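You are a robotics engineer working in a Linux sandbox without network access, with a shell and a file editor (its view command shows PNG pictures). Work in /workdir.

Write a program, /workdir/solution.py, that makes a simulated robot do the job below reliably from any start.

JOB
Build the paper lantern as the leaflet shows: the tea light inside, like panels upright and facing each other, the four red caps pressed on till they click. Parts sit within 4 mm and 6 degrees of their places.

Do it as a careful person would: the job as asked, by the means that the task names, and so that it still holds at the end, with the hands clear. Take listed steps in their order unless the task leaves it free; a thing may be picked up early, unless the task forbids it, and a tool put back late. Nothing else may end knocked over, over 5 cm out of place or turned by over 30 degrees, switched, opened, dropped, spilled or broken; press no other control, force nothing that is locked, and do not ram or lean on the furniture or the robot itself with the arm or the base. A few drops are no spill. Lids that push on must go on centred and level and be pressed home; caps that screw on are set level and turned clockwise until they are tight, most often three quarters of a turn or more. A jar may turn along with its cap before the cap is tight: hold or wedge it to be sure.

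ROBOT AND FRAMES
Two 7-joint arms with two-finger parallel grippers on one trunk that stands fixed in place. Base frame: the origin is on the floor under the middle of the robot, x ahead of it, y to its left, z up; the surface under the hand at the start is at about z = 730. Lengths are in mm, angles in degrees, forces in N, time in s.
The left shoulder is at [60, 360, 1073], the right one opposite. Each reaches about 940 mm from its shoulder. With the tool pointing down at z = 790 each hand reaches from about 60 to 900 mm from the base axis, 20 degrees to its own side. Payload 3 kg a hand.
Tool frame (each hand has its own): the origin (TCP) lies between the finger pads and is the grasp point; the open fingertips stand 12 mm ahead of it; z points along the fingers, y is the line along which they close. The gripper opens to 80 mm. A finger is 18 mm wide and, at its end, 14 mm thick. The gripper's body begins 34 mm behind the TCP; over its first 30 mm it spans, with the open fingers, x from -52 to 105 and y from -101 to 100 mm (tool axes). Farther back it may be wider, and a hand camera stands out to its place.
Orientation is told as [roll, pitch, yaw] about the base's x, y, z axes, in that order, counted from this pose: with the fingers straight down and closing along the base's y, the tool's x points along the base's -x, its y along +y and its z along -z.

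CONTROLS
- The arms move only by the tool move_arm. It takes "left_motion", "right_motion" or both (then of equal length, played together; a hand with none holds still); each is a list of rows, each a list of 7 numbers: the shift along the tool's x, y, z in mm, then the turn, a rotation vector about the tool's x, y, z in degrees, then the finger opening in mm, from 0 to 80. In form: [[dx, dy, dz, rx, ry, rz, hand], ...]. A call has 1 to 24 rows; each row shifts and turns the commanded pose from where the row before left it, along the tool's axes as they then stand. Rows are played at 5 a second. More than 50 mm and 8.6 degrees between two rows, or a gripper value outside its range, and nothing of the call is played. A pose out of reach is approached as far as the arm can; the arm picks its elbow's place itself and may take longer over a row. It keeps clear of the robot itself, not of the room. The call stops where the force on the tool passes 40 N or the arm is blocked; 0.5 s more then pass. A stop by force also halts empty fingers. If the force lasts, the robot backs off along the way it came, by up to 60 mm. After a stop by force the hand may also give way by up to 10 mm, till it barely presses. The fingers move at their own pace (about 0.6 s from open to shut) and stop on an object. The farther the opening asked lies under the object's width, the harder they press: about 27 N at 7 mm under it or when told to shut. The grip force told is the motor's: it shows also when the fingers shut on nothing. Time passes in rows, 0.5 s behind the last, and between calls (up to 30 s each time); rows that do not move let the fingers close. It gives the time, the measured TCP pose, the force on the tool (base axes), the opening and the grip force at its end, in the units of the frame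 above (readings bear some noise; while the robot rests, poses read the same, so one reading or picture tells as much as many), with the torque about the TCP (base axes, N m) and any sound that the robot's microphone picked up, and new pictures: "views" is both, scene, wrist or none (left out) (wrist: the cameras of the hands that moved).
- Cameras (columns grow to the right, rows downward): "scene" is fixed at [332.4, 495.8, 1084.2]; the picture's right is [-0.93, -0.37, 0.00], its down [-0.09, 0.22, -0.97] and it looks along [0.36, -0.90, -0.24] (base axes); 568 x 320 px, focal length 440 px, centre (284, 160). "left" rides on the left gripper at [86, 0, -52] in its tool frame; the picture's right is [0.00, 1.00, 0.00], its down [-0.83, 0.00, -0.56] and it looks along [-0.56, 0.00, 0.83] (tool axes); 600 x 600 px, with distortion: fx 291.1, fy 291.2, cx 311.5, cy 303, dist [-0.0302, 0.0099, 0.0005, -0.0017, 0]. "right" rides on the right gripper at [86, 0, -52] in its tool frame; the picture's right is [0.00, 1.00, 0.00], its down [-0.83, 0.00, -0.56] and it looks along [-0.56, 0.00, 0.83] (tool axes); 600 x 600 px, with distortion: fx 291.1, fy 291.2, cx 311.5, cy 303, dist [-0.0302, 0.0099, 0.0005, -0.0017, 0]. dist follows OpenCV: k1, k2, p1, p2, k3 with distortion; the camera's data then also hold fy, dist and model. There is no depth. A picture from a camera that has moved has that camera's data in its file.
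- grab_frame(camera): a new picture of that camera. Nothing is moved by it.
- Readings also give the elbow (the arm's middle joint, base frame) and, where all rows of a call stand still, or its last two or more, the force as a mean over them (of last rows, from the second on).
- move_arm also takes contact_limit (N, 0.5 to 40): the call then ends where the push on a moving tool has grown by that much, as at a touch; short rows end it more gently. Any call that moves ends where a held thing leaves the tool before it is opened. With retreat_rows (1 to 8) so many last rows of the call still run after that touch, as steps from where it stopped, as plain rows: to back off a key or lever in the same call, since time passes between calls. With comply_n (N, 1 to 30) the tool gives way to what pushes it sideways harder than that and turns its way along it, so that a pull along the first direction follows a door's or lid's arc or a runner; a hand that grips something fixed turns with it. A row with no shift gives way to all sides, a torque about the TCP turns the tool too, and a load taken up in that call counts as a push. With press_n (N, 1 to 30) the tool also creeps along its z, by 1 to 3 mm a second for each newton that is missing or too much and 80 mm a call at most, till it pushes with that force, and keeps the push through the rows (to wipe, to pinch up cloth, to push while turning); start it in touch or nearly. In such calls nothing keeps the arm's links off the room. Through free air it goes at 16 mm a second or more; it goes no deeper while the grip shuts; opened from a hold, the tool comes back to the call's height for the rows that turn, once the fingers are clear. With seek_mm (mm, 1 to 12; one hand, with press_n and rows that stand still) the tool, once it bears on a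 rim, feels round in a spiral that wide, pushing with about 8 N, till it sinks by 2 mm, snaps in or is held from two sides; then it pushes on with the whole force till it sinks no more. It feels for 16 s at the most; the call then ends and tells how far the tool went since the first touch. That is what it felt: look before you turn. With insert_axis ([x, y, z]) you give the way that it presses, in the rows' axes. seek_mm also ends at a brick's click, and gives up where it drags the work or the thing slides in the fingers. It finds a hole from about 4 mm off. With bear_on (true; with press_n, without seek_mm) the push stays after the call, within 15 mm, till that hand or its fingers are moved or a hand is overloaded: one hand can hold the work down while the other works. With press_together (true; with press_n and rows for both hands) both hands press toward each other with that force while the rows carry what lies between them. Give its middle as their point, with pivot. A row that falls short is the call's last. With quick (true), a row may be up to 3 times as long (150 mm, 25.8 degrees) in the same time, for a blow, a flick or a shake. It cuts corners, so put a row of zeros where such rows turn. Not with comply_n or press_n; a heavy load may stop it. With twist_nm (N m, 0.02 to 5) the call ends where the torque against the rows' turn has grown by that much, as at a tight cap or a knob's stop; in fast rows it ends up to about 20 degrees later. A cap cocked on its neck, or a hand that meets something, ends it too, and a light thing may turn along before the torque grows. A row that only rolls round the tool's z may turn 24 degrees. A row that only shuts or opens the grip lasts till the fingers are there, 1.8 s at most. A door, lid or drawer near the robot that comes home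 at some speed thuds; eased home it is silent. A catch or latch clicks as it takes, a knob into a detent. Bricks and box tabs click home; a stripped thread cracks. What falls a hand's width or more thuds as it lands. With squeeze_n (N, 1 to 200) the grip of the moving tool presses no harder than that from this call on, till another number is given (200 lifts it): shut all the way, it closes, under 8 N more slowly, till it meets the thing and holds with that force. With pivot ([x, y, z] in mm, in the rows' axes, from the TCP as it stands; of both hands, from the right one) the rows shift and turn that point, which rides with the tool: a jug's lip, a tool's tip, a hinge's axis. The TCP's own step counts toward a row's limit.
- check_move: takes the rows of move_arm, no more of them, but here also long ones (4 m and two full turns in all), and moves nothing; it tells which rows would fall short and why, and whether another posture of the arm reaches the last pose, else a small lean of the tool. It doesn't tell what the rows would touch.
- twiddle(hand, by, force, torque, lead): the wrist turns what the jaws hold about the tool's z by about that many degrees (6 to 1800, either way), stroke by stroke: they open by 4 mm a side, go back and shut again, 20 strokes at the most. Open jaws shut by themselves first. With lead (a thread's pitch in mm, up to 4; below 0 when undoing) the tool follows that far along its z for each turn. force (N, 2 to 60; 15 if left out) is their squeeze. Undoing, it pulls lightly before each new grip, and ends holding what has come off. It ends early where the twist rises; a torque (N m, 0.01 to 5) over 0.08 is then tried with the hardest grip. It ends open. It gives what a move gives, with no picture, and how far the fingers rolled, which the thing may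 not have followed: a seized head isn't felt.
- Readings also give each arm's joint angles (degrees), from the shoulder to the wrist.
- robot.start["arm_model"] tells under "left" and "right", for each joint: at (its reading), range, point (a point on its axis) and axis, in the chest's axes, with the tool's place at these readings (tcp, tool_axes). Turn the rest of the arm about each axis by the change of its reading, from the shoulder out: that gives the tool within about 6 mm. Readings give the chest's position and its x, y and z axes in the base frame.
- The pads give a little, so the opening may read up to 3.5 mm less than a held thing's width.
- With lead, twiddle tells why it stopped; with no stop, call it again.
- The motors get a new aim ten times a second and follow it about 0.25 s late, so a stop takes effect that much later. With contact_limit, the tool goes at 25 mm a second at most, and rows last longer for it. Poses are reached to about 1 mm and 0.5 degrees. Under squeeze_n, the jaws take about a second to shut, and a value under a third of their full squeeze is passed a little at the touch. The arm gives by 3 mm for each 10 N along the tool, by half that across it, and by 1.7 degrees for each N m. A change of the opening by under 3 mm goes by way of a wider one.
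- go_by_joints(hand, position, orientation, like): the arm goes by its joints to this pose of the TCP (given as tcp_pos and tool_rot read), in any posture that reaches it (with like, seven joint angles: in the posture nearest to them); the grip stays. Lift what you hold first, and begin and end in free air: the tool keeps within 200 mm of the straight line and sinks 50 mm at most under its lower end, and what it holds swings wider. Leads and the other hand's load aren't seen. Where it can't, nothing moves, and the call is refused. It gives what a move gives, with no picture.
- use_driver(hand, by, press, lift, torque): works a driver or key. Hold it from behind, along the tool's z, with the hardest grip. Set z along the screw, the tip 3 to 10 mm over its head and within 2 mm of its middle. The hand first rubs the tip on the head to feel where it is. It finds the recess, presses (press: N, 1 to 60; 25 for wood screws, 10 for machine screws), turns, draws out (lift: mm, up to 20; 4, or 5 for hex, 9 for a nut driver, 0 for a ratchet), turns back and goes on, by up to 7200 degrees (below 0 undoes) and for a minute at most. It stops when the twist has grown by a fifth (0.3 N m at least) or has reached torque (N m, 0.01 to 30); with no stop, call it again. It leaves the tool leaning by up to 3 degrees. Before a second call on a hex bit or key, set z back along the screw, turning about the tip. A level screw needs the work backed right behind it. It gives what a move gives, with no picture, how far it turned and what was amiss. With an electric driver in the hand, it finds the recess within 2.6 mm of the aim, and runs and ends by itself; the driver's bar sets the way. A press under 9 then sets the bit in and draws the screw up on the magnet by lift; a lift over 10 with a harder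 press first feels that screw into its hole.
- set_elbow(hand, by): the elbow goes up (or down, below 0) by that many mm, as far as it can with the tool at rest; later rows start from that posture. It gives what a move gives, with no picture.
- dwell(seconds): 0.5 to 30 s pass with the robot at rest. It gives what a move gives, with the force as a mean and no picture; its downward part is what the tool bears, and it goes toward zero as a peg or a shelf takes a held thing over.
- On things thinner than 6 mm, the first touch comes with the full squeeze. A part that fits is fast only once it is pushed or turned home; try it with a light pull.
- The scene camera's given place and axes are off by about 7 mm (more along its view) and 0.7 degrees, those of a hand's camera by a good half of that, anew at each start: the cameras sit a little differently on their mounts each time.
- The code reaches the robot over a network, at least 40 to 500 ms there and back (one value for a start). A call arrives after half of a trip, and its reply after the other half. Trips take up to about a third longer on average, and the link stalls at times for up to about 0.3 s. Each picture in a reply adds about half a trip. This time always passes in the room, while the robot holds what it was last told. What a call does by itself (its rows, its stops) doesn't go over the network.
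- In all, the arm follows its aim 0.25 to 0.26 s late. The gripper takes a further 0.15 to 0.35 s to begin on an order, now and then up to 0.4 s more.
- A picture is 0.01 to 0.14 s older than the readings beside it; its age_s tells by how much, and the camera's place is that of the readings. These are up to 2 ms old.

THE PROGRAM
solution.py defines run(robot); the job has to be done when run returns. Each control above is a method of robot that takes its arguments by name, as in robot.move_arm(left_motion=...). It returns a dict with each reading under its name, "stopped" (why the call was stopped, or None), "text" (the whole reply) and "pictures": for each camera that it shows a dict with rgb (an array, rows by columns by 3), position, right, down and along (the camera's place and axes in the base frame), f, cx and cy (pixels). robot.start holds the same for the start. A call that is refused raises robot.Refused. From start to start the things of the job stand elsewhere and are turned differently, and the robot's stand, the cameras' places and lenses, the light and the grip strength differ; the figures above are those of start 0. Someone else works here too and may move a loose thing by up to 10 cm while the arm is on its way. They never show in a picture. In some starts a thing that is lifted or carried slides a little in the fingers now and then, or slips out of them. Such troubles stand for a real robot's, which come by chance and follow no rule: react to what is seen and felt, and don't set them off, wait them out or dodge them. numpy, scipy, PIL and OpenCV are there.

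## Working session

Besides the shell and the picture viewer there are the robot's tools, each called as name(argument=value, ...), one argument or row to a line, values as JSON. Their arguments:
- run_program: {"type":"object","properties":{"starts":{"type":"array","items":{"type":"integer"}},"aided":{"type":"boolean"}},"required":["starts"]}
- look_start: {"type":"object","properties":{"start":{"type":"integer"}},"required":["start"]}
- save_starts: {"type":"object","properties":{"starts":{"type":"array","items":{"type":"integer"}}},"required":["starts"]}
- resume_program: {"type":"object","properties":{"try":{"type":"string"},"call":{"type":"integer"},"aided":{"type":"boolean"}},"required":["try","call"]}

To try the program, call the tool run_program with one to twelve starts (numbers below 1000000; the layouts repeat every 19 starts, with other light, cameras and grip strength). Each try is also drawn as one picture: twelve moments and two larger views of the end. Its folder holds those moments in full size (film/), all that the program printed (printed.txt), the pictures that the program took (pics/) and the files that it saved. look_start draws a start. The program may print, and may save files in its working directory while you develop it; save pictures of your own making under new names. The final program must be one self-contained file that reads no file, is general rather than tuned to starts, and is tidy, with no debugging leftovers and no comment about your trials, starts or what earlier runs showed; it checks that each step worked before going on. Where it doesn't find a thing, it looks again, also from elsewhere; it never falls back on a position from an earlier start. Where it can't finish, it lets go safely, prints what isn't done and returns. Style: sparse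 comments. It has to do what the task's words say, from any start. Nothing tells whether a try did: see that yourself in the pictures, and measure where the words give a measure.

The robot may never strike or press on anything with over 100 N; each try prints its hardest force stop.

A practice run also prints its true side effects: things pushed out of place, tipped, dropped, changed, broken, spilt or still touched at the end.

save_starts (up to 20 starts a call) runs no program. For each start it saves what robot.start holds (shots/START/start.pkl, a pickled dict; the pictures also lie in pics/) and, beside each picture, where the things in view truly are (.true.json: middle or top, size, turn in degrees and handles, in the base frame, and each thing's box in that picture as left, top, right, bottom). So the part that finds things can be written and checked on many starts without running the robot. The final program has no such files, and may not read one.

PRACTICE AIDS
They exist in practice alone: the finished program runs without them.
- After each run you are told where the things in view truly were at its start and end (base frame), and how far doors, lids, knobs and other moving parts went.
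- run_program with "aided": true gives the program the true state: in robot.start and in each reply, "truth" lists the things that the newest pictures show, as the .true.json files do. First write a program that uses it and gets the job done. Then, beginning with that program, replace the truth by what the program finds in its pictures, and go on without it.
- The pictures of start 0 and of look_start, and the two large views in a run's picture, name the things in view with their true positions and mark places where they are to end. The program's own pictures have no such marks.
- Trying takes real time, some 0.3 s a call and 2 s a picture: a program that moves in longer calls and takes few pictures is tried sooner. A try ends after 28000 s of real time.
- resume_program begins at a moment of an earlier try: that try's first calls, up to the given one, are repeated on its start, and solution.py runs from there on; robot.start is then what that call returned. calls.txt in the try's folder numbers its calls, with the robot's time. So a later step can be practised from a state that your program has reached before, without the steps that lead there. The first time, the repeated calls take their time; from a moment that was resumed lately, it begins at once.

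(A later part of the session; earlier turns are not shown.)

```bash
cd /workdir && cat src/h_fallen.py src/z_dev.py; cat tmp/ed.py tmp/rep.py tmp/sum.py
```

```text
# ---------------------------------------------------------------- parts that have fallen

PRY_GAP = 50.0
Shove = collections.namedtuple("Shove", "arm opening start touch motions grounded")


def arc(middle, course, turn, length):
    """Level rigid motions that carry the point along an arc, in steps of 10 mm."""
    count, start = round(length / 10), at(*middle) @ rz(course)
    half = rz(turn / count / 2)
    return [start @ np.linalg.matrix_power(half @ at(10) @ half, i + 1) @ inv(start) for i in range(count)]


def pried(corner, length, angle, squeeze=0.0):
    """The middle of the free edge of a panel that is swung up by that angle, its foot in the corner."""
    return carry(corner @ ry(angle), (squeeze - length, 0, 2)) - 2 * math.sin(math.radians(angle)) * 2 * corner[:3, 0]


def prying(corner, tip, angle, side):
    """The tool pose that has the inner edge of one fingertip at `tip`, rolled to suit the panel's angle."""
    roll = max(4.6 - 0.6 * angle, -35)
    return at(*tip) @ down(heading(side * corner[:3, 0]) - 90) @ rx(-side * roll) @ at(0, side * PRY_GAP / 2, -12)


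class Rescuer(Handler):
    """Gets fallen parts back on their feet. A flat panel is slid off the board and pried up against its edge."""

    def set_right(self, part, seats):
        """Makes one move toward standing the part up, and tells whether there was one to make."""
        rests, solids = self.rests(part) + seats, self.solids(part)
        plan = self.plan(part, rests, ANY_COST)
        if plan is None and part.kind != "frame":
            halfway = [seat for seat in self.rests(part, (90, -90)) if max(part.miss(seat.pose)) > 20
                       and any(plan_move(self.right, part.posed(seat.pose), rest, solids, ANY_COST) for rest in rests)]
            plan = self.plan(part, halfway, ANY_COST)
        if plan:
            self.carry_out(plan)
        return bool(plan) or part.kind == "panel" and self.pry(part) or self.shove(part)

    def corner_for(self, panel):
        """The nearest place where the board's edge meets the table with room to pry. Its x points at the board."""
        options = []
        for edge, first, last in BOARD_EDGES:
            edge = self.board @ edge
            x, y, z = carry(inv(edge), panel.middle)
            for lane in (np.clip(y, first, last), *range(first, last, 20)):
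                options.append((math.hypot(x + 60, y - lane) + 500 * (x > 0 and z < BOARD_THICK), edge @ at(0, lane)))
        places = [corner for _, corner in sorted(options, key=lambda option: option[0])]
        return next((corner for corner in places if all(
            any(self.pry_paths(panel, corner @ at(0, off), PANEL_HEIGHT)) for off in (-12, 12))), places[0])

    def pry_paths(self, panel, corner, length):
        """The arms and finger sides with room to pry the panel up in that corner, each with its path."""
        solids = self.solids(panel)[2:]
        swept = [box((-150, 0), (-60, 60), (0, 4), corner), box((0, 20), (-60, 60), (12, 110), corner)]
        for arm, side in itertools.product((self.right, self.left), (-1, 1)):
            path = [prying(corner, pried(corner, length, angle), angle, side) for angle in (0, 30, 60, 94)]
            if (clearance(swept, solids) > 3 and all(map(arm.reaches, path))
                    and all(room(T, solids, PRY_GAP) > 6 for T in path)):
                yield arm, side, path

    def pry(self, panel):
        """Stands up a panel that lies against the board's edge, and racks it."""
        corner = self.corner_for(panel)
        x, y, z = carry(inv(corner) @ panel.pose, panel.shape.corners).T
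        if np.abs(np.sort(x)[4:]).max() > 4.5 or z.max() > 8:
            return False
        length = min((PANEL_HEIGHT, 2 * PANEL_HALF), key=lambda size: abs(size - np.ptp(x)))
        corner, ahead = corner @ at(0, y.mean()), corner[:3, 0]
        for arm, side, path in self.pry_paths(panel, corner, length):
            self.park(self.other(arm))
            start = at(*(np.sort(x)[:4].mean() + length - 3) * ahead - 0.7 * UP) @ path[0]
            if arm.can([raised(start, 30), start, *path]) and self.travel(arm, raised(start, 25), PRY_GAP):
                note("PRY", arm.side, side, y.mean(), length)  #D
                panel.lost = True
                if arm.touch_down(start) is None or not self.swing_up(arm, corner, length, side):
                    arm.go(at(*-8 * ahead + 2 * UP) @ arm.pose, raised(arm.pose, 40), pace=8.0)
                    raise Trouble(f"the {panel.name} could not be pried up")
                lying = at(*panel.middle - corner[:3, 3]) @ corner
                panel.pose = corner @ at(-3, 0, length / 2) @ ry(90) @ inv(lying) @ panel.pose
                self.grasp(arm, panel, inv(panel.pose) @ corner @ at(-3, 0, length - 9) @ down(-90 * side))
                panel.lost = False
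                self.set_aside(arm)
                return True
        return False

    def swing_up(self, arm, corner, length, side):
        """The arm's own give keeps the panel wedged, so the rows count from where the tool was told to be."""
        told = arm.pose

        def tip():
            return carry(inv(corner) @ arm.pose, (0, -side * PRY_GAP / 2, 12))

        def follow(path, pace, **options):
            nonlocal told
            rows, told = arm.rows(path, pace, pause=0, start=told), path[-1]
            stopped = arm.play(rows, **options)
            note("pry", tip(), arm.read("wrist_force"))  #D
            return not stopped and norm(arm.read("wrist_force")) > 4

        def at_angle(angle, squeeze=6.0):
            return prying(corner, pried(corner, length, angle, squeeze), angle, side)

        corner = raised(corner, tip()[2] - 2)
        if not follow([raised(at_angle(0, 5), 0.2)], 1.2, contact_limit=25):
            return False
        corner = corner @ at(tip()[0] + length)
        for angles in np.split(np.arange(0, 95, 2), (7, 16, 26, 36, 43)):
            if not follow([at_angle(angle) for angle in angles], 20.0):
                return False
        follow([at_angle(94, -2.5), at_angle(88, -2.5), corner @ at(-3, 0, length - 9) @ down(-90 * side)], 3.0)
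        return True

    def slides(self, part):
        """Courses and motions that bring a panel nearer to where it can be pried up, all else to open ground."""
        if part.kind == "panel":
            target = self.corner_for(part) @ at(-PANEL_HEIGHT / 2 - 12)
        elif part.kind == "frame":
            target = self.board @ at(-160, -130)
        else:
            target = at(*self.rests(part, (90,))[0].pose[:3, 3])
        ahead, here = heading(target[:3, 0]), carry(inv(target), part.middle)
        flat = part.kind == "panel" and abs(part.pose[2, 1]) > 0.9
        askew = wrap(ahead - heading(part.pose[:3, 2]), 90) if flat else 0

        def left_to_go(middle, turn):
            return norm((target[:3, 3] - middle)[:2]) + 2.5 * abs(askew - turn) * (here[0] < 125)

        if flat and part.top < target[2, 3] + 8 and abs(askew) < 8 and abs(here[1]) < 10 and here[0] < 30:
            gap = PANEL_HEIGHT / 2 + 12 - carry(inv(target) @ part.pose, part.shape.corners)[:, 0].max()
            yield ahead, arc(part.middle, ahead, 0, gap + 14)
        courses = [(ahead + angle, 0) for angle in range(0, 360, 15)]
        courses += [(ahead - askew + angle, askew) for angle in range(0, 360, 90) if flat]
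        options = []
        for (course, turn), length in itertools.product(courses, (20, 40, 60, 80, 110, 140)):
            motions = arc(part.middle, course, turn, length)
            gain = left_to_go(part.middle, 0) - left_to_go(carry(motions[-1], part.middle), turn)
            slant = abs(wrap(course - ahead + askew, 90)) * flat
            if length > 1.1 * abs(turn):
                options.append((gain - 0.1 * length - 0.4 * slant, course, motions))
        options.sort(key=lambda option: -option[0])
        solids = self.solids(part)
        sunk = min(clearance(part.solids(), solids), 0) - 1
        blocked = []
        for worth, course, motions in options:
            if worth > -45:
                free = all(clearance(moved(M, part.solids()), solids, 1) > sunk for M in motions)
                if free:
                    yield course, motions
                else:
                    blocked.append((course, motions))
        yield from blocked

    def pusher(self, part, course, motions):
        """Ways to set the fingers behind the part and follow its motions with room to spare."""
        solids, body = self.solids(part), part.solids()
        back = rz(course + 180)[:3, 0]
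        behind = part.middle + back * (((corners(body) - part.middle) @ back).max() + 12)
        floor = self.floor(np.array([behind, part.middle])).max()
        wide = dict(panel=52, frame=52, post=36, light=14, cap=4)[part.kind]
        hands = [(yaw, wide) for yaw in (0, 180)] + [(yaw, 0) for yaw in (0, 180, 90, -90)]
        heights = [h for h in (0, 7, 14, 22, 28, 40, 55, 70, 90, 110, 130) if floor + h < part.top - 2.5]
        for height, tilt, (yaw, opening) in itertools.product(heights, (0, -15, 15, -30, 30), hands):
            T = down(course + yaw, tilt)
            tips = corners(moved(T, finger_boxes(opening)[::3]))
            T = at(*part.middle[:2], floor + height - tips[:, 2].min()) @ T
            offsets = np.arange(part.shape.size + 30, 0, -1.5)
            meets = next((d for d in offsets if clearance(moved(at(*back * d + 2 * UP) @ T, finger_boxes(opening)), body, 1) < 0), None)
            if meets is None:
                continue
            start, touch = (at(*back * d) @ T for d in (meets + 7, meets + 0.7))
            path = [raised(start, h) for h in (100, 70, 45, 20, 8, 2)]
            if (all(room(P, solids + body, opening, enough=2) > 1.5 for P in path)
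                    and all(room(raised(M @ touch, 2), solids, opening, enough=2) > 1.5 for M in motions)):
                for arm in (self.right, self.left):
                    if all(map(arm.reaches, (path[0], start, motions[-1] @ touch))):
                        yield Shove(arm, opening, start, touch, motions, height == 0 and floor == self.floor(start[None, :3, 3])[0])

    def shove(self, part):
        """Pushes the part a stretch with the fingers' sides, and tells whether there was a way to."""
        fresh = (slide for slide in self.slides(part) if not any(
            norm(place - part.middle) < 6 and abs(wrap(slide[0] - course)) < 20 for place, course in self.shoved))
        for course, motions in itertools.islice(fresh, 60):
            for way in itertools.islice(self.pusher(part, course, motions), 3):
                arm, path = way.arm, [M @ way.touch for M in motions]
                self.park(self.other(arm))
                above = raised(way.start, 25)
                if arm.can([above, way.start, *path[::-3][::-1]]) and self.travel(arm, above, way.opening):
                    note("SHOVE", part.name, arm.side, course, len(motions), way.opening, arm.split(way.start), way.grounded)  #D
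                    self.shoved.append((part.middle, course))
                    self.push(part, way, path)
                    return True
        return False

    def push(self, part, way, path):
        arm = way.arm
        if way.grounded:
            lift = arm.touch_down(way.start)
        else:
            lift = None if arm.go(raised(way.start, 1), pace=4.0, contact_limit=3) else 0
        if lift is not None:
            path = [raised(T, lift + 1.6) for T in (way.start, way.touch, *path)]
            arm.play(arm.rows(path, 5.0, pause=0), contact_limit=4)
            change = arm.pose @ inv(path[1])
            note("pushed", lift, six(inv(path[-1]) @ arm.pose))  #D
            swept = [solid for M in way.motions for solid in moved(M, part.solids())]
            for other in self.parts[1:]:
                other.lost |= other.seat is None and other.pose is not None and clearance(other.solids(), swept) < 1
            part.pose = change @ part.pose
            arm.go(change @ raised(way.start, lift + 3), pace=5.0)
        part.lost = True
        arm.go(arm.over(arm.pose, 40), pace=10.0, contact_limit=6)


# ---- practice hooks
import pickle as _pickle, traceback as _tb, time as _time, base64 as _b64, zlib as _zlib
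np.set_printoptions(precision=2, suppress=True, linewidth=220)
_D = dict(n=0, t=0, shows=[], log=None, replies=[], resume=None)


def six(T):
    return np.r_[T[:3, 3], turn_of(T)]


def _fmt(a):
    if isinstance(a, (float, np.floating)):
        return f"{a:.2f}"
    if isinstance(a, (list, tuple)):
        return "[" + " ".join(map(_fmt, a)) + "]"
    if isinstance(a, dict):
        return "{" + " ".join(f"{k}:{_fmt(v)}" for k, v in a.items()) + "}"
    if isinstance(a, np.ndarray) and a.ndim == 1:
        return "(" + " ".join(f"{v:.1f}" for v in a) + ")"
    return str(a)


def note(*a):
    if _D["log"] is None:
        _D["log"] = open("log.txt", "w")
    print(_D["n"], f"{_D['t']:.0f}s", *map(_fmt, a), file=_D["log"], flush=True)


def show(part, T, views):
    for view in views[-2:]:
        sh = part.shape
        uv = view.project(carry(T, sh.points[outline(sh, T, view)]))
        A = uv if len(uv) else np.array([[0, 0], [599, 599]])
        c, half, n = (A.min(0) + A.max(0)) / 2, (A.max(0) - A.min(0)).max() / 2 + 25, 400
        sc = n / (2 * half)
        M = np.array([[-sc, 0, n / 2 + sc * c[0]], [0, -sc, n / 2 + sc * c[1]]])
        im = cv2.warpAffine(view.rgb[:, :, ::-1].astype(np.uint8), M, (n, n), flags=cv2.INTER_CUBIC)
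        im = (255 * (im / 255.) ** .8).astype(np.uint8)
        for q in uv @ M[:, :2].T + M[:, 2]:
            cv2.circle(im, (int(q[0] * 16), int(q[1] * 16)), 12, (0, 255, 0), -1, cv2.LINE_AA, 4)
        _D["shows"].append(1)
        cv2.imwrite(f"fit_{_D['n']:04d}_{len(_D['shows']):03d}.jpg", im)


def checkpoint(job, name):
    def plain(o):
        d = {k: v for k, v in vars(o).items() if k not in ("robot", "state", "shape", "load")}
        if d.get("seat"):
            d["seat"] = vars(d["seat"])
        return d
    index = {id(p): i for i, p in enumerate(job.parts)}
    def ref(v):
        if isinstance(v, Part):
            return ("part", index[id(v)])
        if isinstance(v, list):
            return [ref(x) for x in v]
        return v
    data = dict(parts=[plain(p) for p in job.parts], right=plain(job.right), left=plain(job.left), n=_D["n"],
                state={k: v for k, v in job.state.items() if k != "pictures"},
                job={k: ref(v) for k, v in vars(job).items() if k not in ("state", "right", "left", "parts")})
    _pickle.dump(data, open(f"check_{_D['n']:04d}.pkl", "wb"))


def restore(data, robot):
    job = Builder.__new__(Builder)
    job.state = dict(data["state"])
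    job.parts = []
    for d in data["parts"]:
        p = Part(d["kind"], d["name"])
        vars(p).update(d)
        if d.get("seat"):
            p.seat = Seat.__new__(Seat)
            vars(p.seat).update(d["seat"])
        job.parts.append(p)
    def deref(v):
        if isinstance(v, tuple) and v and isinstance(v[0], str) and v[0] == "part":
            return job.parts[v[1]]
        return [deref(x) for x in v] if isinstance(v, list) else v
    vars(job).update({k: deref(v) for k, v in data["job"].items()})
    vars(job).setdefault("shoved", []); vars(job).setdefault("built_on", job.base.pose)
    for side in ("right", "left"):
        arm = Arm.__new__(Arm)
        vars(arm).update(data[side], robot=robot, state=job.state, load=None)
        setattr(job, side, arm)
    return job


class _Tap:
    def __init__(self, robot):
        self.r, self.start, self.Refused = robot, robot.start, robot.Refused
        self.f = open("replies.pkl", "wb")
        self.save("start", {}, robot.start)

    def save(self, name, kw, reply):
        slim = {k: v for k, v in reply.items() if k != "pictures"}
        slim["pictures"] = {c: {k: v for k, v in p.items() if k != "rgb"} for c, p in (reply.get("pictures") or {}).items()}
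        _pickle.dump((name, kw, slim), self.f)
        self.f.flush()

    def __getattr__(self, name):
        def call(**kw):
            _D["n"] += 1
            try:
                reply = getattr(self.r, name)(**kw)
            except self.Refused as e:
                note("  refused", name, e)
                self.save(name, kw, dict(refused=str(e)))
                raise
            self.save(name, kw, reply)
            _D["t"] = reply.get("t", _D["t"])
            text = reply.get("text", "")
            if name == "check_move":
                if "fall short:" in text:
                    note("  check:", text[:200])
            elif name != "grab_frame":
                extra = [l for l in text.split("\n") if not l.startswith(("t:", "left_", "right_", "chest", "stops so far", "left joints allow", "right joints allow"))]
                if extra:
                    note("  reply:", " | ".join(extra)[:260])
            return reply
        return call


_run = run


def run(robot):
    t0 = _time.process_time()
    try:
        if _D["resume"]:
            data = _pickle.loads(_zlib.decompress(_b64.b64decode(_D["resume"])))
            _D["n"] = data["n"]
            job = restore(data, _Tap(robot))
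            try:
                globals().get("experiment", Builder.build)(job)
            except Trouble as trouble:
                print("Not finished:", trouble)
            job.stand_down()
            print("undone", job.undone())
        else:
            _run(_Tap(robot))
    except Exception:
        note(_tb.format_exc())
        print(_tb.format_exc()[-600:])
    note("end; cpu", _time.process_time() - t0)
def sub(f,a,b):
    s=open('/workdir/src/'+f).read(); assert s.count(a)==1,(f,a[:60],s.count(a)); open('/workdir/src/'+f,'w').write(s.replace(a,b))
def between(f,a,b,new):
    s=open('/workdir/src/'+f).read(); assert s.count(a)==1,(f,a,s.count(a)); i=s.index(a); j=s.index(b,i+len(a)) if b else len(s)
    open('/workdir/src/'+f,'w').write(s[:i]+new+s[j:])
import pickle,sys,numpy as np
def load(d):
    f=open(d+'/replies.pkl','rb'); out=[]
    while True:
        try: out.append(pickle.load(f))
        except EOFError: return out
if __name__=='__main__':
    d,a,b=sys.argv[1],int(sys.argv[2]),int(sys.argv[3])
    for i,(n,kw,r) in enumerate(load(d),int(sys.argv[4]) if len(sys.argv)>4 else 0):
        if a<=i<=b and n=='move_arm':
            s='right' if 'right_motion' in kw else 'left'
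            print(i,s[0],*[f"{k[:7]}={v}" for k,v in kw.items() if 'motion' not in k and 'axis' not in k], len(kw[s+'_motion']), r.get(s+'_tcp_pos'), r.get(s+'_tool_rot'), r.get(s+'_wrist_force'), r.get(s+'_finger_gap'), (r.get('stopped') or '')[:14], r.get('heard') or '')
import sys,glob,re,numpy as np
for d in sorted(glob.glob('/workdir/runs/%s_*'%sys.argv[1]),key=lambda d:int(d.split('start')[1])):
    L=open(d+'/log.txt').read().splitlines(); out=[]; sounds=[]
    for l in L:
        w=l.split()
        if 'heard:' in l: sounds+=re.search(r'heard: ([a-z, ]*)',l).group(1).replace(',',' ').split()
        v=re.search(r'\(([-0-9. ]*)\)',l); v=np.array(v.group(1).split(),float) if v else None
        if 'TROUBLE' in l or 'sought' in l or 'Traceback' in l or 'Error' in l or 'stopped in' in l or 'out of reach' in l: out.append(l[:150])
        elif ' hold ' in l and (np.abs(v[[0,2]]).max()>2.5 or np.abs(v[3:]).max()>2.5 or float(w[-2])<.68): out.append(l)
        elif ' LEFT ' in l and (np.abs(v).max()>2.2): out.append(l)
    print('==',d.split('/')[-1],'picks',sum('gripped' in l for l in L),'aligns',sum('aligned' in l for l in L),' '.join(sounds),L[-1])
    for l in out[:int(sys.argv[2]) if len(sys.argv)>2 else 12]: print('    ',l)
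```

```bash
cd /workdir && cat src/c_vision.py; cat tmp/dev.py
```

```text
# ---------------------------------------------------------------- vision

# Tests on log(red / green), log(blue / green) and green, once the camera's tint is taken off.
COLOURS = dict(
    brown=lambda u, v, g: (u - v > 0.2) & (u < 0.55) & (v > -0.45) & (g < 112),
    sheen=lambda u, v, g: (u - v > 0.05) & (u < 0.55) & (v > -0.45) & (g < 135),
    red=lambda u, v, g: u > 0.55,
    white=lambda u, v, g: (u - v > -0.07) & (u - v < 0.2) & (g > 135),
    blue=lambda u, v, g: v - u > 0.42,
    paper=lambda u, v, g: (u > 0.55) | (v - u > 0.3) | ((u - v > -0.12) & (u - v < 0.2) & (g > 120)),
)
BOARD_CHROMA = np.array([-0.095, 0.085])


def camera_pose(picture):
    u, _, v = np.linalg.svd(np.array([picture["right"], picture["down"], picture["along"]], float).T)
    T = at(*picture["position"])
    T[:3, :3] = u @ v
    return T


def sample(image, uv):
    flat = uv.reshape(-1, 2).astype(np.float32)
    count = len(flat)
    flat = np.pad(flat, ((0, -count % 1024), (0, 0))).reshape(-1, 1024, 2)
    out = cv2.remap(image, flat, None, cv2.INTER_LINEAR, borderMode=cv2.BORDER_CONSTANT)
    return out.reshape(-1, *image.shape[2:])[:count].reshape(*uv.shape[:-1], *image.shape[2:])


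class View:
    """A picture, its camera's pose and the solids that block its sight."""

    def __init__(self, picture, offset, tint, blocks):
        self.rgb = np.ascontiguousarray(picture["rgb"][..., :3], np.float32)
        self.tint = tint
        self.told = camera_pose(picture)
        self.eye = self.told @ offset
        self.focal = np.array([picture["f"], picture.get("fy", picture["f"])], float)
        self.centre = np.array([picture["cx"], picture["cy"]], float)
        self.dist = np.array(picture.get("dist", np.zeros(5)), float)
        self.blocks = blocks
        self.tensors = {}

    def within(self, frame, blocks=()):
        """The same picture told in another frame, with more things in the way."""
        other = copy.copy(self)
        other.eye = inv(frame) @ self.eye
        other.blocks = moved(inv(frame), self.blocks + list(blocks))
        return other

    def project(self, points):
        q = (points - self.eye[:3, 3]) @ self.eye[:3, :3]
        depth = np.maximum(q[..., 2], 1e-3)
        x, y = np.clip(q[..., 0] / depth, -1.9, 1.9), np.clip(q[..., 1] / depth, -1.9, 1.9)
        k1, k2, p1, p2, k3 = self.dist
        r2 = x * x + y * y
        g = 1 + r2 * (k1 + r2 * (k2 + r2 * k3))
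        bent = np.stack([x * g + 2 * p1 * x * y + p2 * (r2 + 2 * x * x),
                         y * g + 2 * p2 * x * y + p1 * (r2 + 2 * y * y)], -1)
        return bent * self.focal + self.centre

    def rays(self, uv):
        K = np.array([[self.focal[0], 0, self.centre[0]], [0, self.focal[1], self.centre[1]], [0, 0, 1]])
        flat = cv2.undistortPoints(np.array(uv, float).reshape(-1, 1, 2), K, self.dist).reshape(-1, 2)
        return unit(np.c_[flat, np.ones(len(flat))] @ self.eye[:3, :3].T)

    def on_level(self, uv, z):
        d = self.rays(uv)
        return self.eye[:3, 3] + d * ((z - self.eye[2, 3]) / np.minimum(d[:, 2], -1e-3))[:, None]

    def sees(self, points, grow=0.7, short=2.5):
        uv = self.project(points)
        inside = (uv > 4).all(1) & (uv < np.array(self.rgb.shape[1::-1]) - 5).all(1)
        ahead = (points - self.eye[:3, 3]) @ self.eye[:3, 2] > 15
        return inside & ahead & ~hidden(self.eye[:3, 3], points, self.blocks, grow, short)

    def chroma(self):
        logs = np.log(cv2.GaussianBlur(self.rgb, (0, 0), 0.8) + 6)
        return logs[..., (0, 2)] - logs[..., 1:2]

    def mask(self, colour):
        u, v = np.moveaxis(self.chroma() - self.tint, 2, 0)
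        mask = COLOURS[colour](u, v, self.rgb[..., 1]).astype(np.float32)
        return cv2.morphologyEx(mask, cv2.MORPH_CLOSE, np.ones((3, 3)))

    def tensor(self, blur):
        """Squared colour gradients relative to the brightness, as xx, xy, yy."""
        if blur not in self.tensors:
            soft = cv2.GaussianBlur(self.rgb, (0, 0), 0.8)
            level = soft.mean(2, keepdims=True) + 40
            gx, gy = (cv2.Sobel(soft, -1, a, 1 - a) / (8 * level) for a in (1, 0))
            J = np.dstack([(gx * gx).sum(2), (gx * gy).sum(2), (gy * gy).sum(2)])
            J /= (J[..., :1] + J[..., 2:]) + 0.04 ** 2
            self.tensors[blur] = cv2.GaussianBlur(J, (0, 0), blur)
        return self.tensors[blur]


def outline(shape, T, view):
    """Indices of the edge points that show in the view."""
    eye = carry(inv(T), view.eye[:3, 3])
    to_eye = unit(eye - shape.points)
    a, b = (to_eye * shape.n1).sum(1), (to_eye * shape.n2).sum(1)
    index = np.flatnonzero((a * b < 0) | (shape.drawn & (np.minimum(a, b) > 0.12)))
    points = shape.points[index]
    return index[view.sees(carry(T, points)) & ~hidden(eye, points, shape.screens, -0.2, 0.5)]


def normals(view, points, along):
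    uv = view.project(points)
    t = unit(view.project(points + 0.2 * along) - uv)
    return uv, np.stack([t[..., 1], -t[..., 0]], -1)


def match(shape, T, view, reach):
    """For each shown edge point, the nearest strong picture edge across it."""
    index = outline(shape, T, view)
    if not len(index):
        return index, np.zeros((0, 2)), np.zeros((0, 2)), 0
    uv, n = normals(view, carry(T, shape.points[index]), shape.along[index] @ T[:3, :3].T)
    s = span(reach + 3, 0.5)
    line = uv[:, None] + n[:, None] * s[:, None]
    t = n[:, None, ::-1] * (1, -1)
    colour = sum(sample(view.rgb, line + k * t) for k in (-0.8, 0, 0.8)) / 3
    slope = np.linalg.norm(gaussian_filter1d(colour, 1.3, axis=1, order=1), axis=2) * 2
    left, mid, right = slope[:, 4:-6], slope[:, 5:-5], slope[:, 6:-4]
    strength = mid / (colour.mean(2)[:, 5:-5] + 40)
    peak = (mid >= left) & (mid > right) & (strength > 0.025)
    worth = peak * np.sqrt(strength) * np.exp(-0.5 * (s[5:-5] / reach) ** 2)
    pick = np.arange(len(uv)), worth.argmax(1)
    shift = s[5:-5][pick[1]] + 0.25 * (left - right)[pick] / np.minimum((left - 2 * mid + right)[pick], -1e-6)
    found = worth[pick] > 0
    return index[found], (uv + n * shift[:, None])[found], n[found], len(index)


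def misfit(shape, T, view, matches):
    index, uv, n, _ = matches
    return ((view.project(carry(T, shape.points[index])) - uv) * n).sum(1)


def agreement(shape, T, views):
    """The share of the shown edge points that lie on a picture edge, and their number."""
    hits = shown = 0
    for view in views:
        matches = match(shape, T, view, 1.5)
        hits += np.exp(-0.5 * (misfit(shape, T, view, matches) / 0.8) ** 2).sum()
        shown += matches[3]
    return hits / max(shown, 25), shown


def refine(shape, T, views, pivot, spread, reaches=(3.5, 2.5, 1.5, 1.5)):
    """Fits the pose by steps in the pivot's axes, each held back by its spread (0 locks it)."""
    spread = np.array(spread, float)
    free = np.flatnonzero(spread)
    rest = inv(pivot) @ T
    x = np.zeros(6)
    for reach in reaches:
        matched = [match(shape, pivot @ step(x) @ rest, view, reach) for view in views]

        def errors(x):
            T = pivot @ step(x) @ rest
            return np.concatenate([misfit(shape, T, v, m) for v, m in zip(views, matched)])

        for _ in range(3):
            r = errors(x)
            J = np.stack([(errors(x + 0.01 * np.eye(6)[i]) - r) / 0.01 for i in free], 1)
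            w = 1 / (1 + (r / (0.35 * reach)) ** 2) ** 2
            prior = 1 / spread[free] ** 2
            x[free] -= np.linalg.solve(J.T @ (J * w[:, None]) + np.diag(prior), J.T @ (w * r) + prior * x[free])
    return pivot @ step(x) @ rest


def scores(shape, T, views, poses, blur):
    """How well picture edges run along the outline at each pose near T."""
    total, count = np.zeros(len(poses)), 0
    for view in views:
        index = outline(shape, T, view)
        index = index[::1 + len(index) // 130]
        if not len(index):
            continue
        count += len(index)
        for i in range(0, len(poses), 1500):
            R = poses[i:i + 1500, :3, :3].transpose(0, 2, 1)
            uv, n = normals(view, shape.points[index] @ R + poses[i:i + 1500, None, :3, 3], shape.along[index] @ R)
            J = sample(view.tensor(blur), uv)
            across = J[..., 0] * n[..., 0] ** 2 + 2 * J[..., 1] * n[..., 0] * n[..., 1] + J[..., 2] * n[..., 1] ** 2
            total[i:i + 1500] += (2 * across - J[..., 0] - J[..., 2]).sum(1)
    return total / max(count, 25)


def locate(shape, T, views, pivot, grid, spread, tries=5):
    """Searches a grid of steps {axis: values} round T, then fits. Gives pose and agreement."""
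    steps = np.zeros((int(np.prod([len(v) for v in grid.values()])), 6))
    steps[:, list(grid)] = list(itertools.product(*grid.values()))
    poses = pivot @ steps_of(steps) @ inv(pivot) @ T
    pace = np.ones(6)
    for axis, values in grid.items():
        pace[axis] = values[1] - values[0] if len(values) > 1 else 1
    pixels = max(v.focal[0] / norm(carry(T, shape.middle) - v.eye[:3, 3]) for v in views) * pace[min(grid)]
    score = scores(shape, T, views, poses, float(np.clip(round(pixels * 0.8) / 2, 0.5, 3)))
    best = (T, 0.0)
    for _ in range(tries):
        i = score.argmax()
        if score[i] <= 0:
            break
        score[(np.abs(steps - steps[i]) <= 2.1 * pace).all(1)] = -1
        fitted = refine(shape, poses[i], views, pivot @ at(*steps[i, :3]), spread)
        quality = agreement(shape, fitted, views)[0]
        if quality > best[1]:
            best = (fitted, quality)
    return best


def calibrate(views, base, base_known):
    """The camera's true place on its mount and the base's pose, from several views of the base."""
    shape = SHAPES["base"]
    grid = {0: span(11, 1), 1: span(11, 1), 5: span(3, 1)}
    poses = [locate(shape, base, [view], base, grid, (5, 5, 6, 0.7, 0.7, 2))[0] for view in views]
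    spread = np.array([6, 6, 6, 0.7, 0.7, 0.7] + [0.02 if base_known else 30] * 4)
    x = np.zeros(10)

    def placed(x):
        for view in views:
            view.eye = view.told @ step(x[:6])
        return base @ at(*x[6:9]) @ rz(x[9])

    for reach in (1.5, 3.0, 1.5, 1.5):
        matched = [match(shape, T, view, reach) for T, view in zip(poses, views)]

        def errors(x):
            T = placed(x)
            return np.concatenate([misfit(shape, T, v, m) for v, m in zip(views, matched)] + [0.5 * x / spread])

        x = least_squares(errors, x, loss="soft_l1", f_scale=0.5).x
        x = least_squares(errors, x, loss="cauchy", f_scale=0.5).x
        poses = [placed(x)] * len(views)
    return step(x[:6]), poses[0], [agreement(shape, poses[0], [view])[0] for view in views]


PAPER = np.array([[(x, 0, PANEL_HEIGHT / 2 + z) for x in span(36, 1)] for z in span(44, 1)])


def paper_in(view, pose):
    """A panel's print, straightened, without its shading and blank where it is hidden."""
    points = carry(pose, PAPER)
    seen = view.sees(points.reshape(-1, 3), 2.0).reshape(points.shape[:2]).astype(np.float32)
    shade = np.log(sample(view.rgb[..., 1], view.project(points)) + 10) * seen
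    return (shade - cv2.GaussianBlur(shade, (0, 0), 7) / (cv2.GaussianBlur(seen, (0, 0), 7) + 1e-6)) * seen


def likeness(a, b):
    """How alike two straightened prints are, from either face."""
    a = a[3:-3, 3:-3]
    return max(cv2.matchTemplate(np.ascontiguousarray(c), a, cv2.TM_CCORR).max() for c in (b, b[:, ::-1])) / (
        norm(a) * norm(b) + 1e-6)


class Silhouette:
    """Scores poses by how well the part would cover the patches of its colour that nothing known explains."""

    def __init__(self, shape, views, alike):
        self.shape, self.layers = shape, []
        for view in views:
            height, width = view.rgb.shape[:2]
            uv = np.stack(np.meshgrid(np.arange(1, width, 3), np.arange(1, height, 3)), -1)
            eye, rays = view.eye[:3, 3], view.rays(uv)
            known, twins = (cv2.resize(depths(eye, rays, *things).reshape(uv.shape[:2]).astype(np.float32),
                                       (width, height), interpolation=cv2.INTER_NEAREST)
                            for things in ((view.blocks, 0), (alike, 3)))
            doubt = view.mask("sheen") if shape.colour == "brown" else 0
            gain = np.where(view.mask(shape.colour) > 0, twins > known + 5, 0.6 * (doubt - 1)).astype(np.float32)
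            self.layers.append((view, np.dstack([cv2.GaussianBlur(gain, (0, 0), 1.5), cv2.dilate(known, np.ones((3, 3)))])))

    def gains(self, points):
        """Per view: what each point adds to the score, whether it shows, and the line of sight."""
        for view, layer in self.layers:
            sight = points - view.eye[:3, 3]
            far = np.linalg.norm(sight, axis=-1)
            gain, known = np.moveaxis(sample(layer, view.project(points)), -1, 0)
            shows = (far < known + 2) & (sight @ view.eye[:3, 2] > 15)
            yield gain * shows, shows, sight / far[..., None]

    def score(self, poses, of_shown=False):
        R = poses[:, :3, :3].transpose(0, 2, 1)
        points, areas = self.shape.skin @ R + poses[:, None, :3, 3], self.shape.areas @ R
        total = shown = 0
        for gain, shows, sight in self.gains(points):
            area = np.abs((areas * sight).sum(2))
            total, shown = total + (gain * area).sum(1), shown + (shows * area).sum(1)
        return total / (shown + 1 if of_shown else np.abs(self.shape.areas).sum() * len(self.layers) / 2)

    def peaks(self, points, count):
        """The points that most views show in the part's colour, well apart."""
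        worth = sum(gain for gain, _, _ in self.gains(points))
        for _ in range(count):
            if worth.max() > 0.7:
                near = np.linalg.norm(points - points[worth.argmax()], axis=1) < 1.2 * self.shape.size + 8
                yield np.average(points[near], 0, np.maximum(worth[near], 0) ** 4)
                worth[near] = -1

    def climb(self, poses, freedom=(1, 1, 1, 1, 1, 1), rounds=45):
        """Improves the poses by ever smaller random steps, keeping the better ones. Best first."""
        chance = np.random.default_rng(0)
        middle = at(*self.shape.middle)
        poses, score = poses @ middle, self.score(poses)
        for i, size in enumerate(np.geomspace(1, 0.08, rounds)):
            if i % 5 == 4:
                keep = np.argsort(-score)[:max(40, int(0.7 * len(poses)))]
                poses, score = poses[keep], score[keep]
            x = chance.normal(size=(len(poses), 6)) * (chance.random((len(poses), 6)) < 0.5) * freedom
            moves = steps_of(x * size * np.repeat((3 + 0.2 * self.shape.size, 25), 3))
            tried = moves @ poses
            tried[:, :3, 3] = poses[:, :3, 3] + moves[:, :3, 3]
            worth = self.score(tried @ inv(middle))
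            poses[worth > score], score = tried[worth > score], np.maximum(score, worth)
        order = np.argsort(-score)
        return poses[order] @ inv(middle), score[order]
import sys,glob,pickle,json,time
src=''.join(open(f).read() for f in sorted(glob.glob('/workdir/src/[a-y]_*.py')))
exec(compile(src,'sol','exec'),globals())
np.set_printoptions(precision=2,suppress=True,linewidth=160)
MOUNT={}
def toolpose(st,h):
    T=at(*st[h+'_tcp_pos']); T[:3,:3]=Rotation.from_euler('xyz',st[h+'_tool_rot'],degrees=True).as_matrix()@np.diag([-1.,1,-1]); return T
def oldview(f,off=np.eye(4),blocks=()):
    d=pickle.load(open(f,'rb')); h,p=list(d['pictures'].items())[0]
    if 'state' in d:
        tool=toolpose(d['state'],h); gap=d['state'][h+'_finger_gap']
    else:
        tool=camera_pose(p)@inv(at(86.9,0,-52.1)@ry(-34.2)@rz(90)); gap=80
    v=View(p,off,np.zeros(2),moved(tool,finger_boxes(gap)+PALM)+list(blocks)); v.tool=tool; v.truth=d.get('truth'); return v
def draw(view,items,half=None,sc=2,label='',size=None):
    im=view.rgb[:,:,::-1].astype(np.uint8); UV=[]
    for sh,T in items:
        UV.append(view.project(carry(T,sh.points[outline(sh,T,view)])))
    A=np.vstack(UV) if sum(map(len,UV)) else np.array([[0,0],[599,599]])
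    c=(A.min(0)+A.max(0))/2
    if half is None: half=(A.max(0)-A.min(0)).max()/2+15
    if size: sc=size/(2*half)
    n=size or int(2*half*sc)
    M=np.array([[-sc,0,n/2+sc*c[0]],[0,-sc,n/2+sc*c[1]]])
    im=cv2.warpAffine(im,M,(n,n),flags=cv2.INTER_CUBIC); im=(255*(im/255.)**.75).astype(np.uint8)
    for uv in UV:
        for q in uv@M[:,:2].T+M[:,2]: cv2.circle(im,(int(q[0]*16),int(q[1]*16)),14,(0,255,0),-1,cv2.LINE_AA,4)
    cv2.putText(im,label,(3,14),0,.45,(0,255,255),1)
    return im
def sheet(ims,cols,out='/workdir/tmp/a.png'):
    H=max(i.shape[0] for i in ims);W=max(i.shape[1] for i in ims)
    ims=[np.pad(i,((0,H-i.shape[0]),(0,W-i.shape[1]),(0,0))) for i in ims]
    while len(ims)%cols: ims.append(ims[0]*0)
    cv2.imwrite(out,np.vstack([np.hstack(ims[i:i+cols]) for i in range(0,len(ims),cols)]))
def six(T): return np.r_[T[:3,3],turn_of(T)]
sys.path.insert(0,'/workdir/tmp')
from rep import load as load_replies
import os
def note(*a): pass
def show(*a): pass
def checkpoint(*a): pass
def run_state(d,call=None):
    fs=sorted(glob.glob(d+'/check_*.pkl'))
    if call is not None: fs=[f for f in fs if int(f[-8:-4])<=call] or fs[:1]
    return pickle.load(open(fs[-1],'rb'))
_z=open('/workdir/src/z_dev.py').read()
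exec(_z[_z.index('def restore'):_z.index('class _Tap')])
def run_job(d,call=None): return restore(run_state(d,call),None)
def run_view(d,call,job,R=None,off=0):
    R=R or load_replies(d); n,kw,r=R[call-off]; side=kw['camera']; p=dict(r['pictures'][side])
    fs=sorted((f for f in glob.glob(f'{d}/pics/*.png') if '/000_' not in f),key=lambda f:int(f.split('/')[-1].split('_')[0]))
    total=sum(x[0]=='grab_frame' for x in R)
    p['rgb']=cv2.imread(fs[len(fs)-total+sum(x[0]=='grab_frame' for x in R[:call-off])])[:,:,::-1]
    arm=getattr(job,side); tool=camera_pose(p)@inv(arm.mount)
    gap=next(x[2][side+'_finger_gap'] for x in R[call-off::-1] if side+'_finger_gap' in x[2])
    v=View(p,arm.offset,arm.tint,moved(tool,PALM+finger_boxes(float(np.clip(gap,0,80))))); v.tool=tool; return v
```

```bash
cd /workdir && grep -n "PICK cap" runs/029_start42/log.txt; tail -45 runs/029_start42/log.txt | cut -c1-220; ls runs/029_start42 | grep -v -e fit_ -e check_
```

```text
207:536 885s PICK cap right 5.20 (810.5 -133.8 754.7 1.2 -4.6 10.6) 30.40 (757.2 -332.5 898.2 0.0 -5.0 0.0)
218:556 910s PICK cap right 22.17 (771.6 -92.5 755.9 -0.3 -0.1 -54.8) 23.40 (653.1 -228.6 899.7 0.0 -0.0 15.0)
245:589 932s PICK cap right 1.61 (667.9 -447.9 754.4 -0.2 -0.2 -56.8) 30.40 (653.1 -228.6 898.2 0.0 -0.0 15.0)
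261:599 932s PICK cap right 1.61 (667.9 -447.9 754.4 -0.2 -0.2 -56.8) 30.40 (653.1 -228.6 898.2 0.0 -0.0 15.0)
277:609 932s PICK cap right 1.61 (667.9 -447.9 754.4 -0.2 -0.2 -56.8) 30.40 (653.1 -228.6 898.2 0.0 -0.0 15.0)
293:619 932s PICK cap right 1.61 (667.9 -447.9 754.4 -0.2 -0.2 -56.8) 30.40 (653.1 -228.6 898.2 0.0 -0.0 15.0)
309:629 932s PICK cap right 1.61 (667.9 -447.9 754.4 -0.2 -0.2 -56.8) 30.40 (653.1 -228.6 898.2 0.0 -0.0 15.0)
325:639 932s PICK cap right 1.61 (667.9 -447.9 754.4 -0.2 -0.2 -56.8) 30.40 (653.1 -228.6 898.2 0.0 -0.0 15.0)
618 932s cannot right (770.7 -92.8 756.2 -9.7 -5.5 113.5) (652.3 -332.7 899.7 0.0 10.0 -0.0)
619 932s PICK cap right 1.61 (667.9 -447.9 754.4 -0.2 -0.2 -56.8) 30.40 (653.1 -228.6 898.2 0.0 -0.0 15.0)
620 932s   check: right hand would fall short: row 1 (row 1: joint 1 at its end (1 is at the shoulder); short by 17.0 mm and 0.0 degrees; another posture of the arm reaches the last pose)
621 932s   check: right hand would fall short: row 1 (row 1: joint 1 at its end (1 is at the shoulder); short by 52.0 mm and 0.0 degrees; another posture of the arm reaches the last pose)
622 932s   check: right hand would fall short: row 1 (row 1: joint 1 at its end (1 is at the shoulder); short by 86.0 mm and 0.0 degrees; another posture of the arm reaches the last pose)
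623 932s   check: right hand would fall short: row 1 (row 1: joint 1 at its end (1 is at the shoulder); short by 129.0 mm and 0.0 degrees; another posture of the arm reaches the last pose)
623 932s TROUBLE no way leads to the cap
624 932s   check: right hand would fall short: row 2, 3 (row 2: joint 1, 2 at its end (1 is at the shoulder); short by 5.0 mm and 15.0 degrees; another posture of the arm reaches the last pose)
624 932s cannot right (770.7 -92.8 756.2 -9.7 -5.5 -66.5) (653.1 -228.6 899.7 2.6 -9.7 15.0)
625 932s   check: right hand would fall short: row 2, 3 (row 2: joint 1, 2 at its end (1 is at the shoulder); short by 5.0 mm and 15.0 degrees; another posture of the arm reaches the last pose)
625 932s cannot right (770.7 -92.8 756.2 -9.7 -5.5 -66.5) (652.3 -332.7 899.7 0.0 -10.0 -0.0)
626 932s   check: right hand would fall short: row 2, 3 (row 2: joint 1, 2 at its end (1 is at the shoulder); short by 5.0 mm and 15.0 degrees; another posture of the arm reaches the last pose)
626 932s cannot right (770.7 -92.8 756.2 -9.7 -5.5 -66.5) (756.7 -228.9 899.7 2.6 -9.7 15.0)
627 932s   check: right hand would fall short: row 1, 2, 3 (row 1: joint 1 at its end (1 is at the shoulder); short by 14.0 mm and 37.0 degrees; another posture of the arm reaches the last pose)
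627 932s cannot right (770.7 -92.8 756.2 -9.7 -5.5 113.5) (653.1 -228.6 899.7 -2.6 9.7 15.0)
628 932s   check: right hand would fall short: row 1, 2, 3 (row 1: joint 1 at its end (1 is at the shoulder); short by 14.0 mm and 37.0 degrees; another posture of the arm reaches the last pose)
628 932s cannot right (770.7 -92.8 756.2 -9.7 -5.5 113.5) (652.3 -332.7 899.7 0.0 10.0 -0.0)
629 932s PICK cap right 1.61 (667.9 -447.9 754.4 -0.2 -0.2 -56.8) 30.40 (653.1 -228.6 898.2 0.0 -0.0 15.0)
630 932s   check: right hand would fall short: row 1 (row 1: joint 1 at its end (1 is at the shoulder); short by 17.0 mm and 0.0 degrees; another posture of the arm reaches the last pose)
631 932s   check: right hand would fall short: row 1 (row 1: joint 1 at its end (1 is at the shoulder); short by 52.0 mm and 0.0 degrees; another posture of the arm reaches the last pose)
632 932s   check: right hand would fall short: row 1 (row 1: joint 1 at its end (1 is at the shoulder); short by 86.0 mm and 0.0 degrees; another posture of the arm reaches the last pose)
633 932s   check: right hand would fall short: row 1 (row 1: joint 1 at its end (1 is at the shoulder); short by 129.0 mm and 0.0 degrees; another posture of the arm reaches the last pose)
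633 932s TROUBLE no way leads to the cap
634 932s   check: right hand would fall short: row 2, 3 (row 2: joint 1, 2 at its end (1 is at the shoulder); short by 5.0 mm and 15.0 degrees; another posture of the arm reaches the last pose)
634 932s cannot right (770.7 -92.8 756.2 -9.7 -5.5 -66.5) (653.1 -228.6 899.7 2.6 -9.7 15.0)
635 932s   check: right hand would fall short: row 2, 3 (row 2: joint 1, 2 at its end (1 is at the shoulder); short by 5.0 mm and 15.0 degrees; another posture of the arm reaches the last pose)
635 932s cannot right (770.7 -92.8 756.2 -9.7 -5.5 -66.5) (652.3 -332.7 899.7 0.0 -10.0 -0.0)
636 932s   check: right hand would fall short: row 2, 3 (row 2: joint 1, 2 at its end (1 is at the shoulder); short by 5.0 mm and 15.0 degrees; another posture of the arm reaches the last pose)
636 932s cannot right (770.7 -92.8 756.2 -9.7 -5.5 -66.5) (756.7 -228.9 899.7 2.6 -9.7 15.0)
637 932s   check: right hand would fall short: row 1, 2, 3 (row 1: joint 1 at its end (1 is at the shoulder); short by 14.0 mm and 37.0 degrees; another posture of the arm reaches the last pose)
637 932s cannot right (770.7 -92.8 756.2 -9.7 -5.5 113.5) (653.1 -228.6 899.7 -2.6 9.7 15.0)
638 932s   check: right hand would fall short: row 1, 2, 3 (row 1: joint 1 at its end (1 is at the shoulder); short by 14.0 mm and 37.0 degrees; another posture of the arm reaches the last pose)
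638 932s cannot right (770.7 -92.8 756.2 -9.7 -5.5 113.5) (652.3 -332.7 899.7 0.0 10.0 -0.0)
639 932s PICK cap right 1.61 (667.9 -447.9 754.4 -0.2 -0.2 -56.8) 30.40 (653.1 -228.6 898.2 0.0 -0.0 15.0)
640 932s   check: right hand would fall short: row 1 (row 1: joint 1 at its end (1 is at the shoulder); short by 17.0 mm and 0.0 degrees; another posture of the arm reaches the last pose)
641 932s   check: right hand would fall short: row 1 (row 1: joint 1 at its end (1 is at the shoulder); short by 52.0 mm and 0.0 degrees; another posture of the arm reaches the last pose)
642 932s   check: right hand would fall short: row 1 (row 1: joint 1 at its end (1 is at the shoulder); short by 86.0 mm and 0.0 degrees; another posture of the arm reaches the last pose)
643 932s   check: right hand would fall short: row 1 (row 1: joint 1 at its end (1 is at the shoulder); short by 129.0 mm and 0.0 degrees; another posture of the arm reaches the last pose)
643 932s TROUBLE no way leads to the cap
644 932s   check: right hand would fall short: row 1 (row 1: joint 1 at its end (1 is at the shoulder); short by 107.0 mm and 0.0 degrees; another posture of the arm reaches the last pose)
645 932s   check: right hand would fall short: row 1 (row 1: joint 1 at its end (1 is at the shoulder); short by 87.0 mm and 0.0 degrees; another posture of the arm reaches the last pose)
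646 932s   check: right hand would fall short: row 1 (row 1: joint 1 at its end (1 is at the shoulder); short by 64.0 mm and 0.0 degrees; another posture of the arm reaches the last pose)
647 932s   check: right hand would fall short: row 1 (row 1: joint 1 at its end (1 is at the shoulder); short by 47.0 mm and 0.0 degrees; another posture of the arm reaches the last pose)
648 998s   reply: right hand out of reach, approached as far as the arm can: row 4 (row 4: joint 1 at its end (1 is at the shoulder); short by 28.0 mm and 0.0 degrees)
649 1020s end; cpu 218.69
calls.txt
film
film.png
log.txt
pics
printed.txt
replies.pkl
solution.py
```

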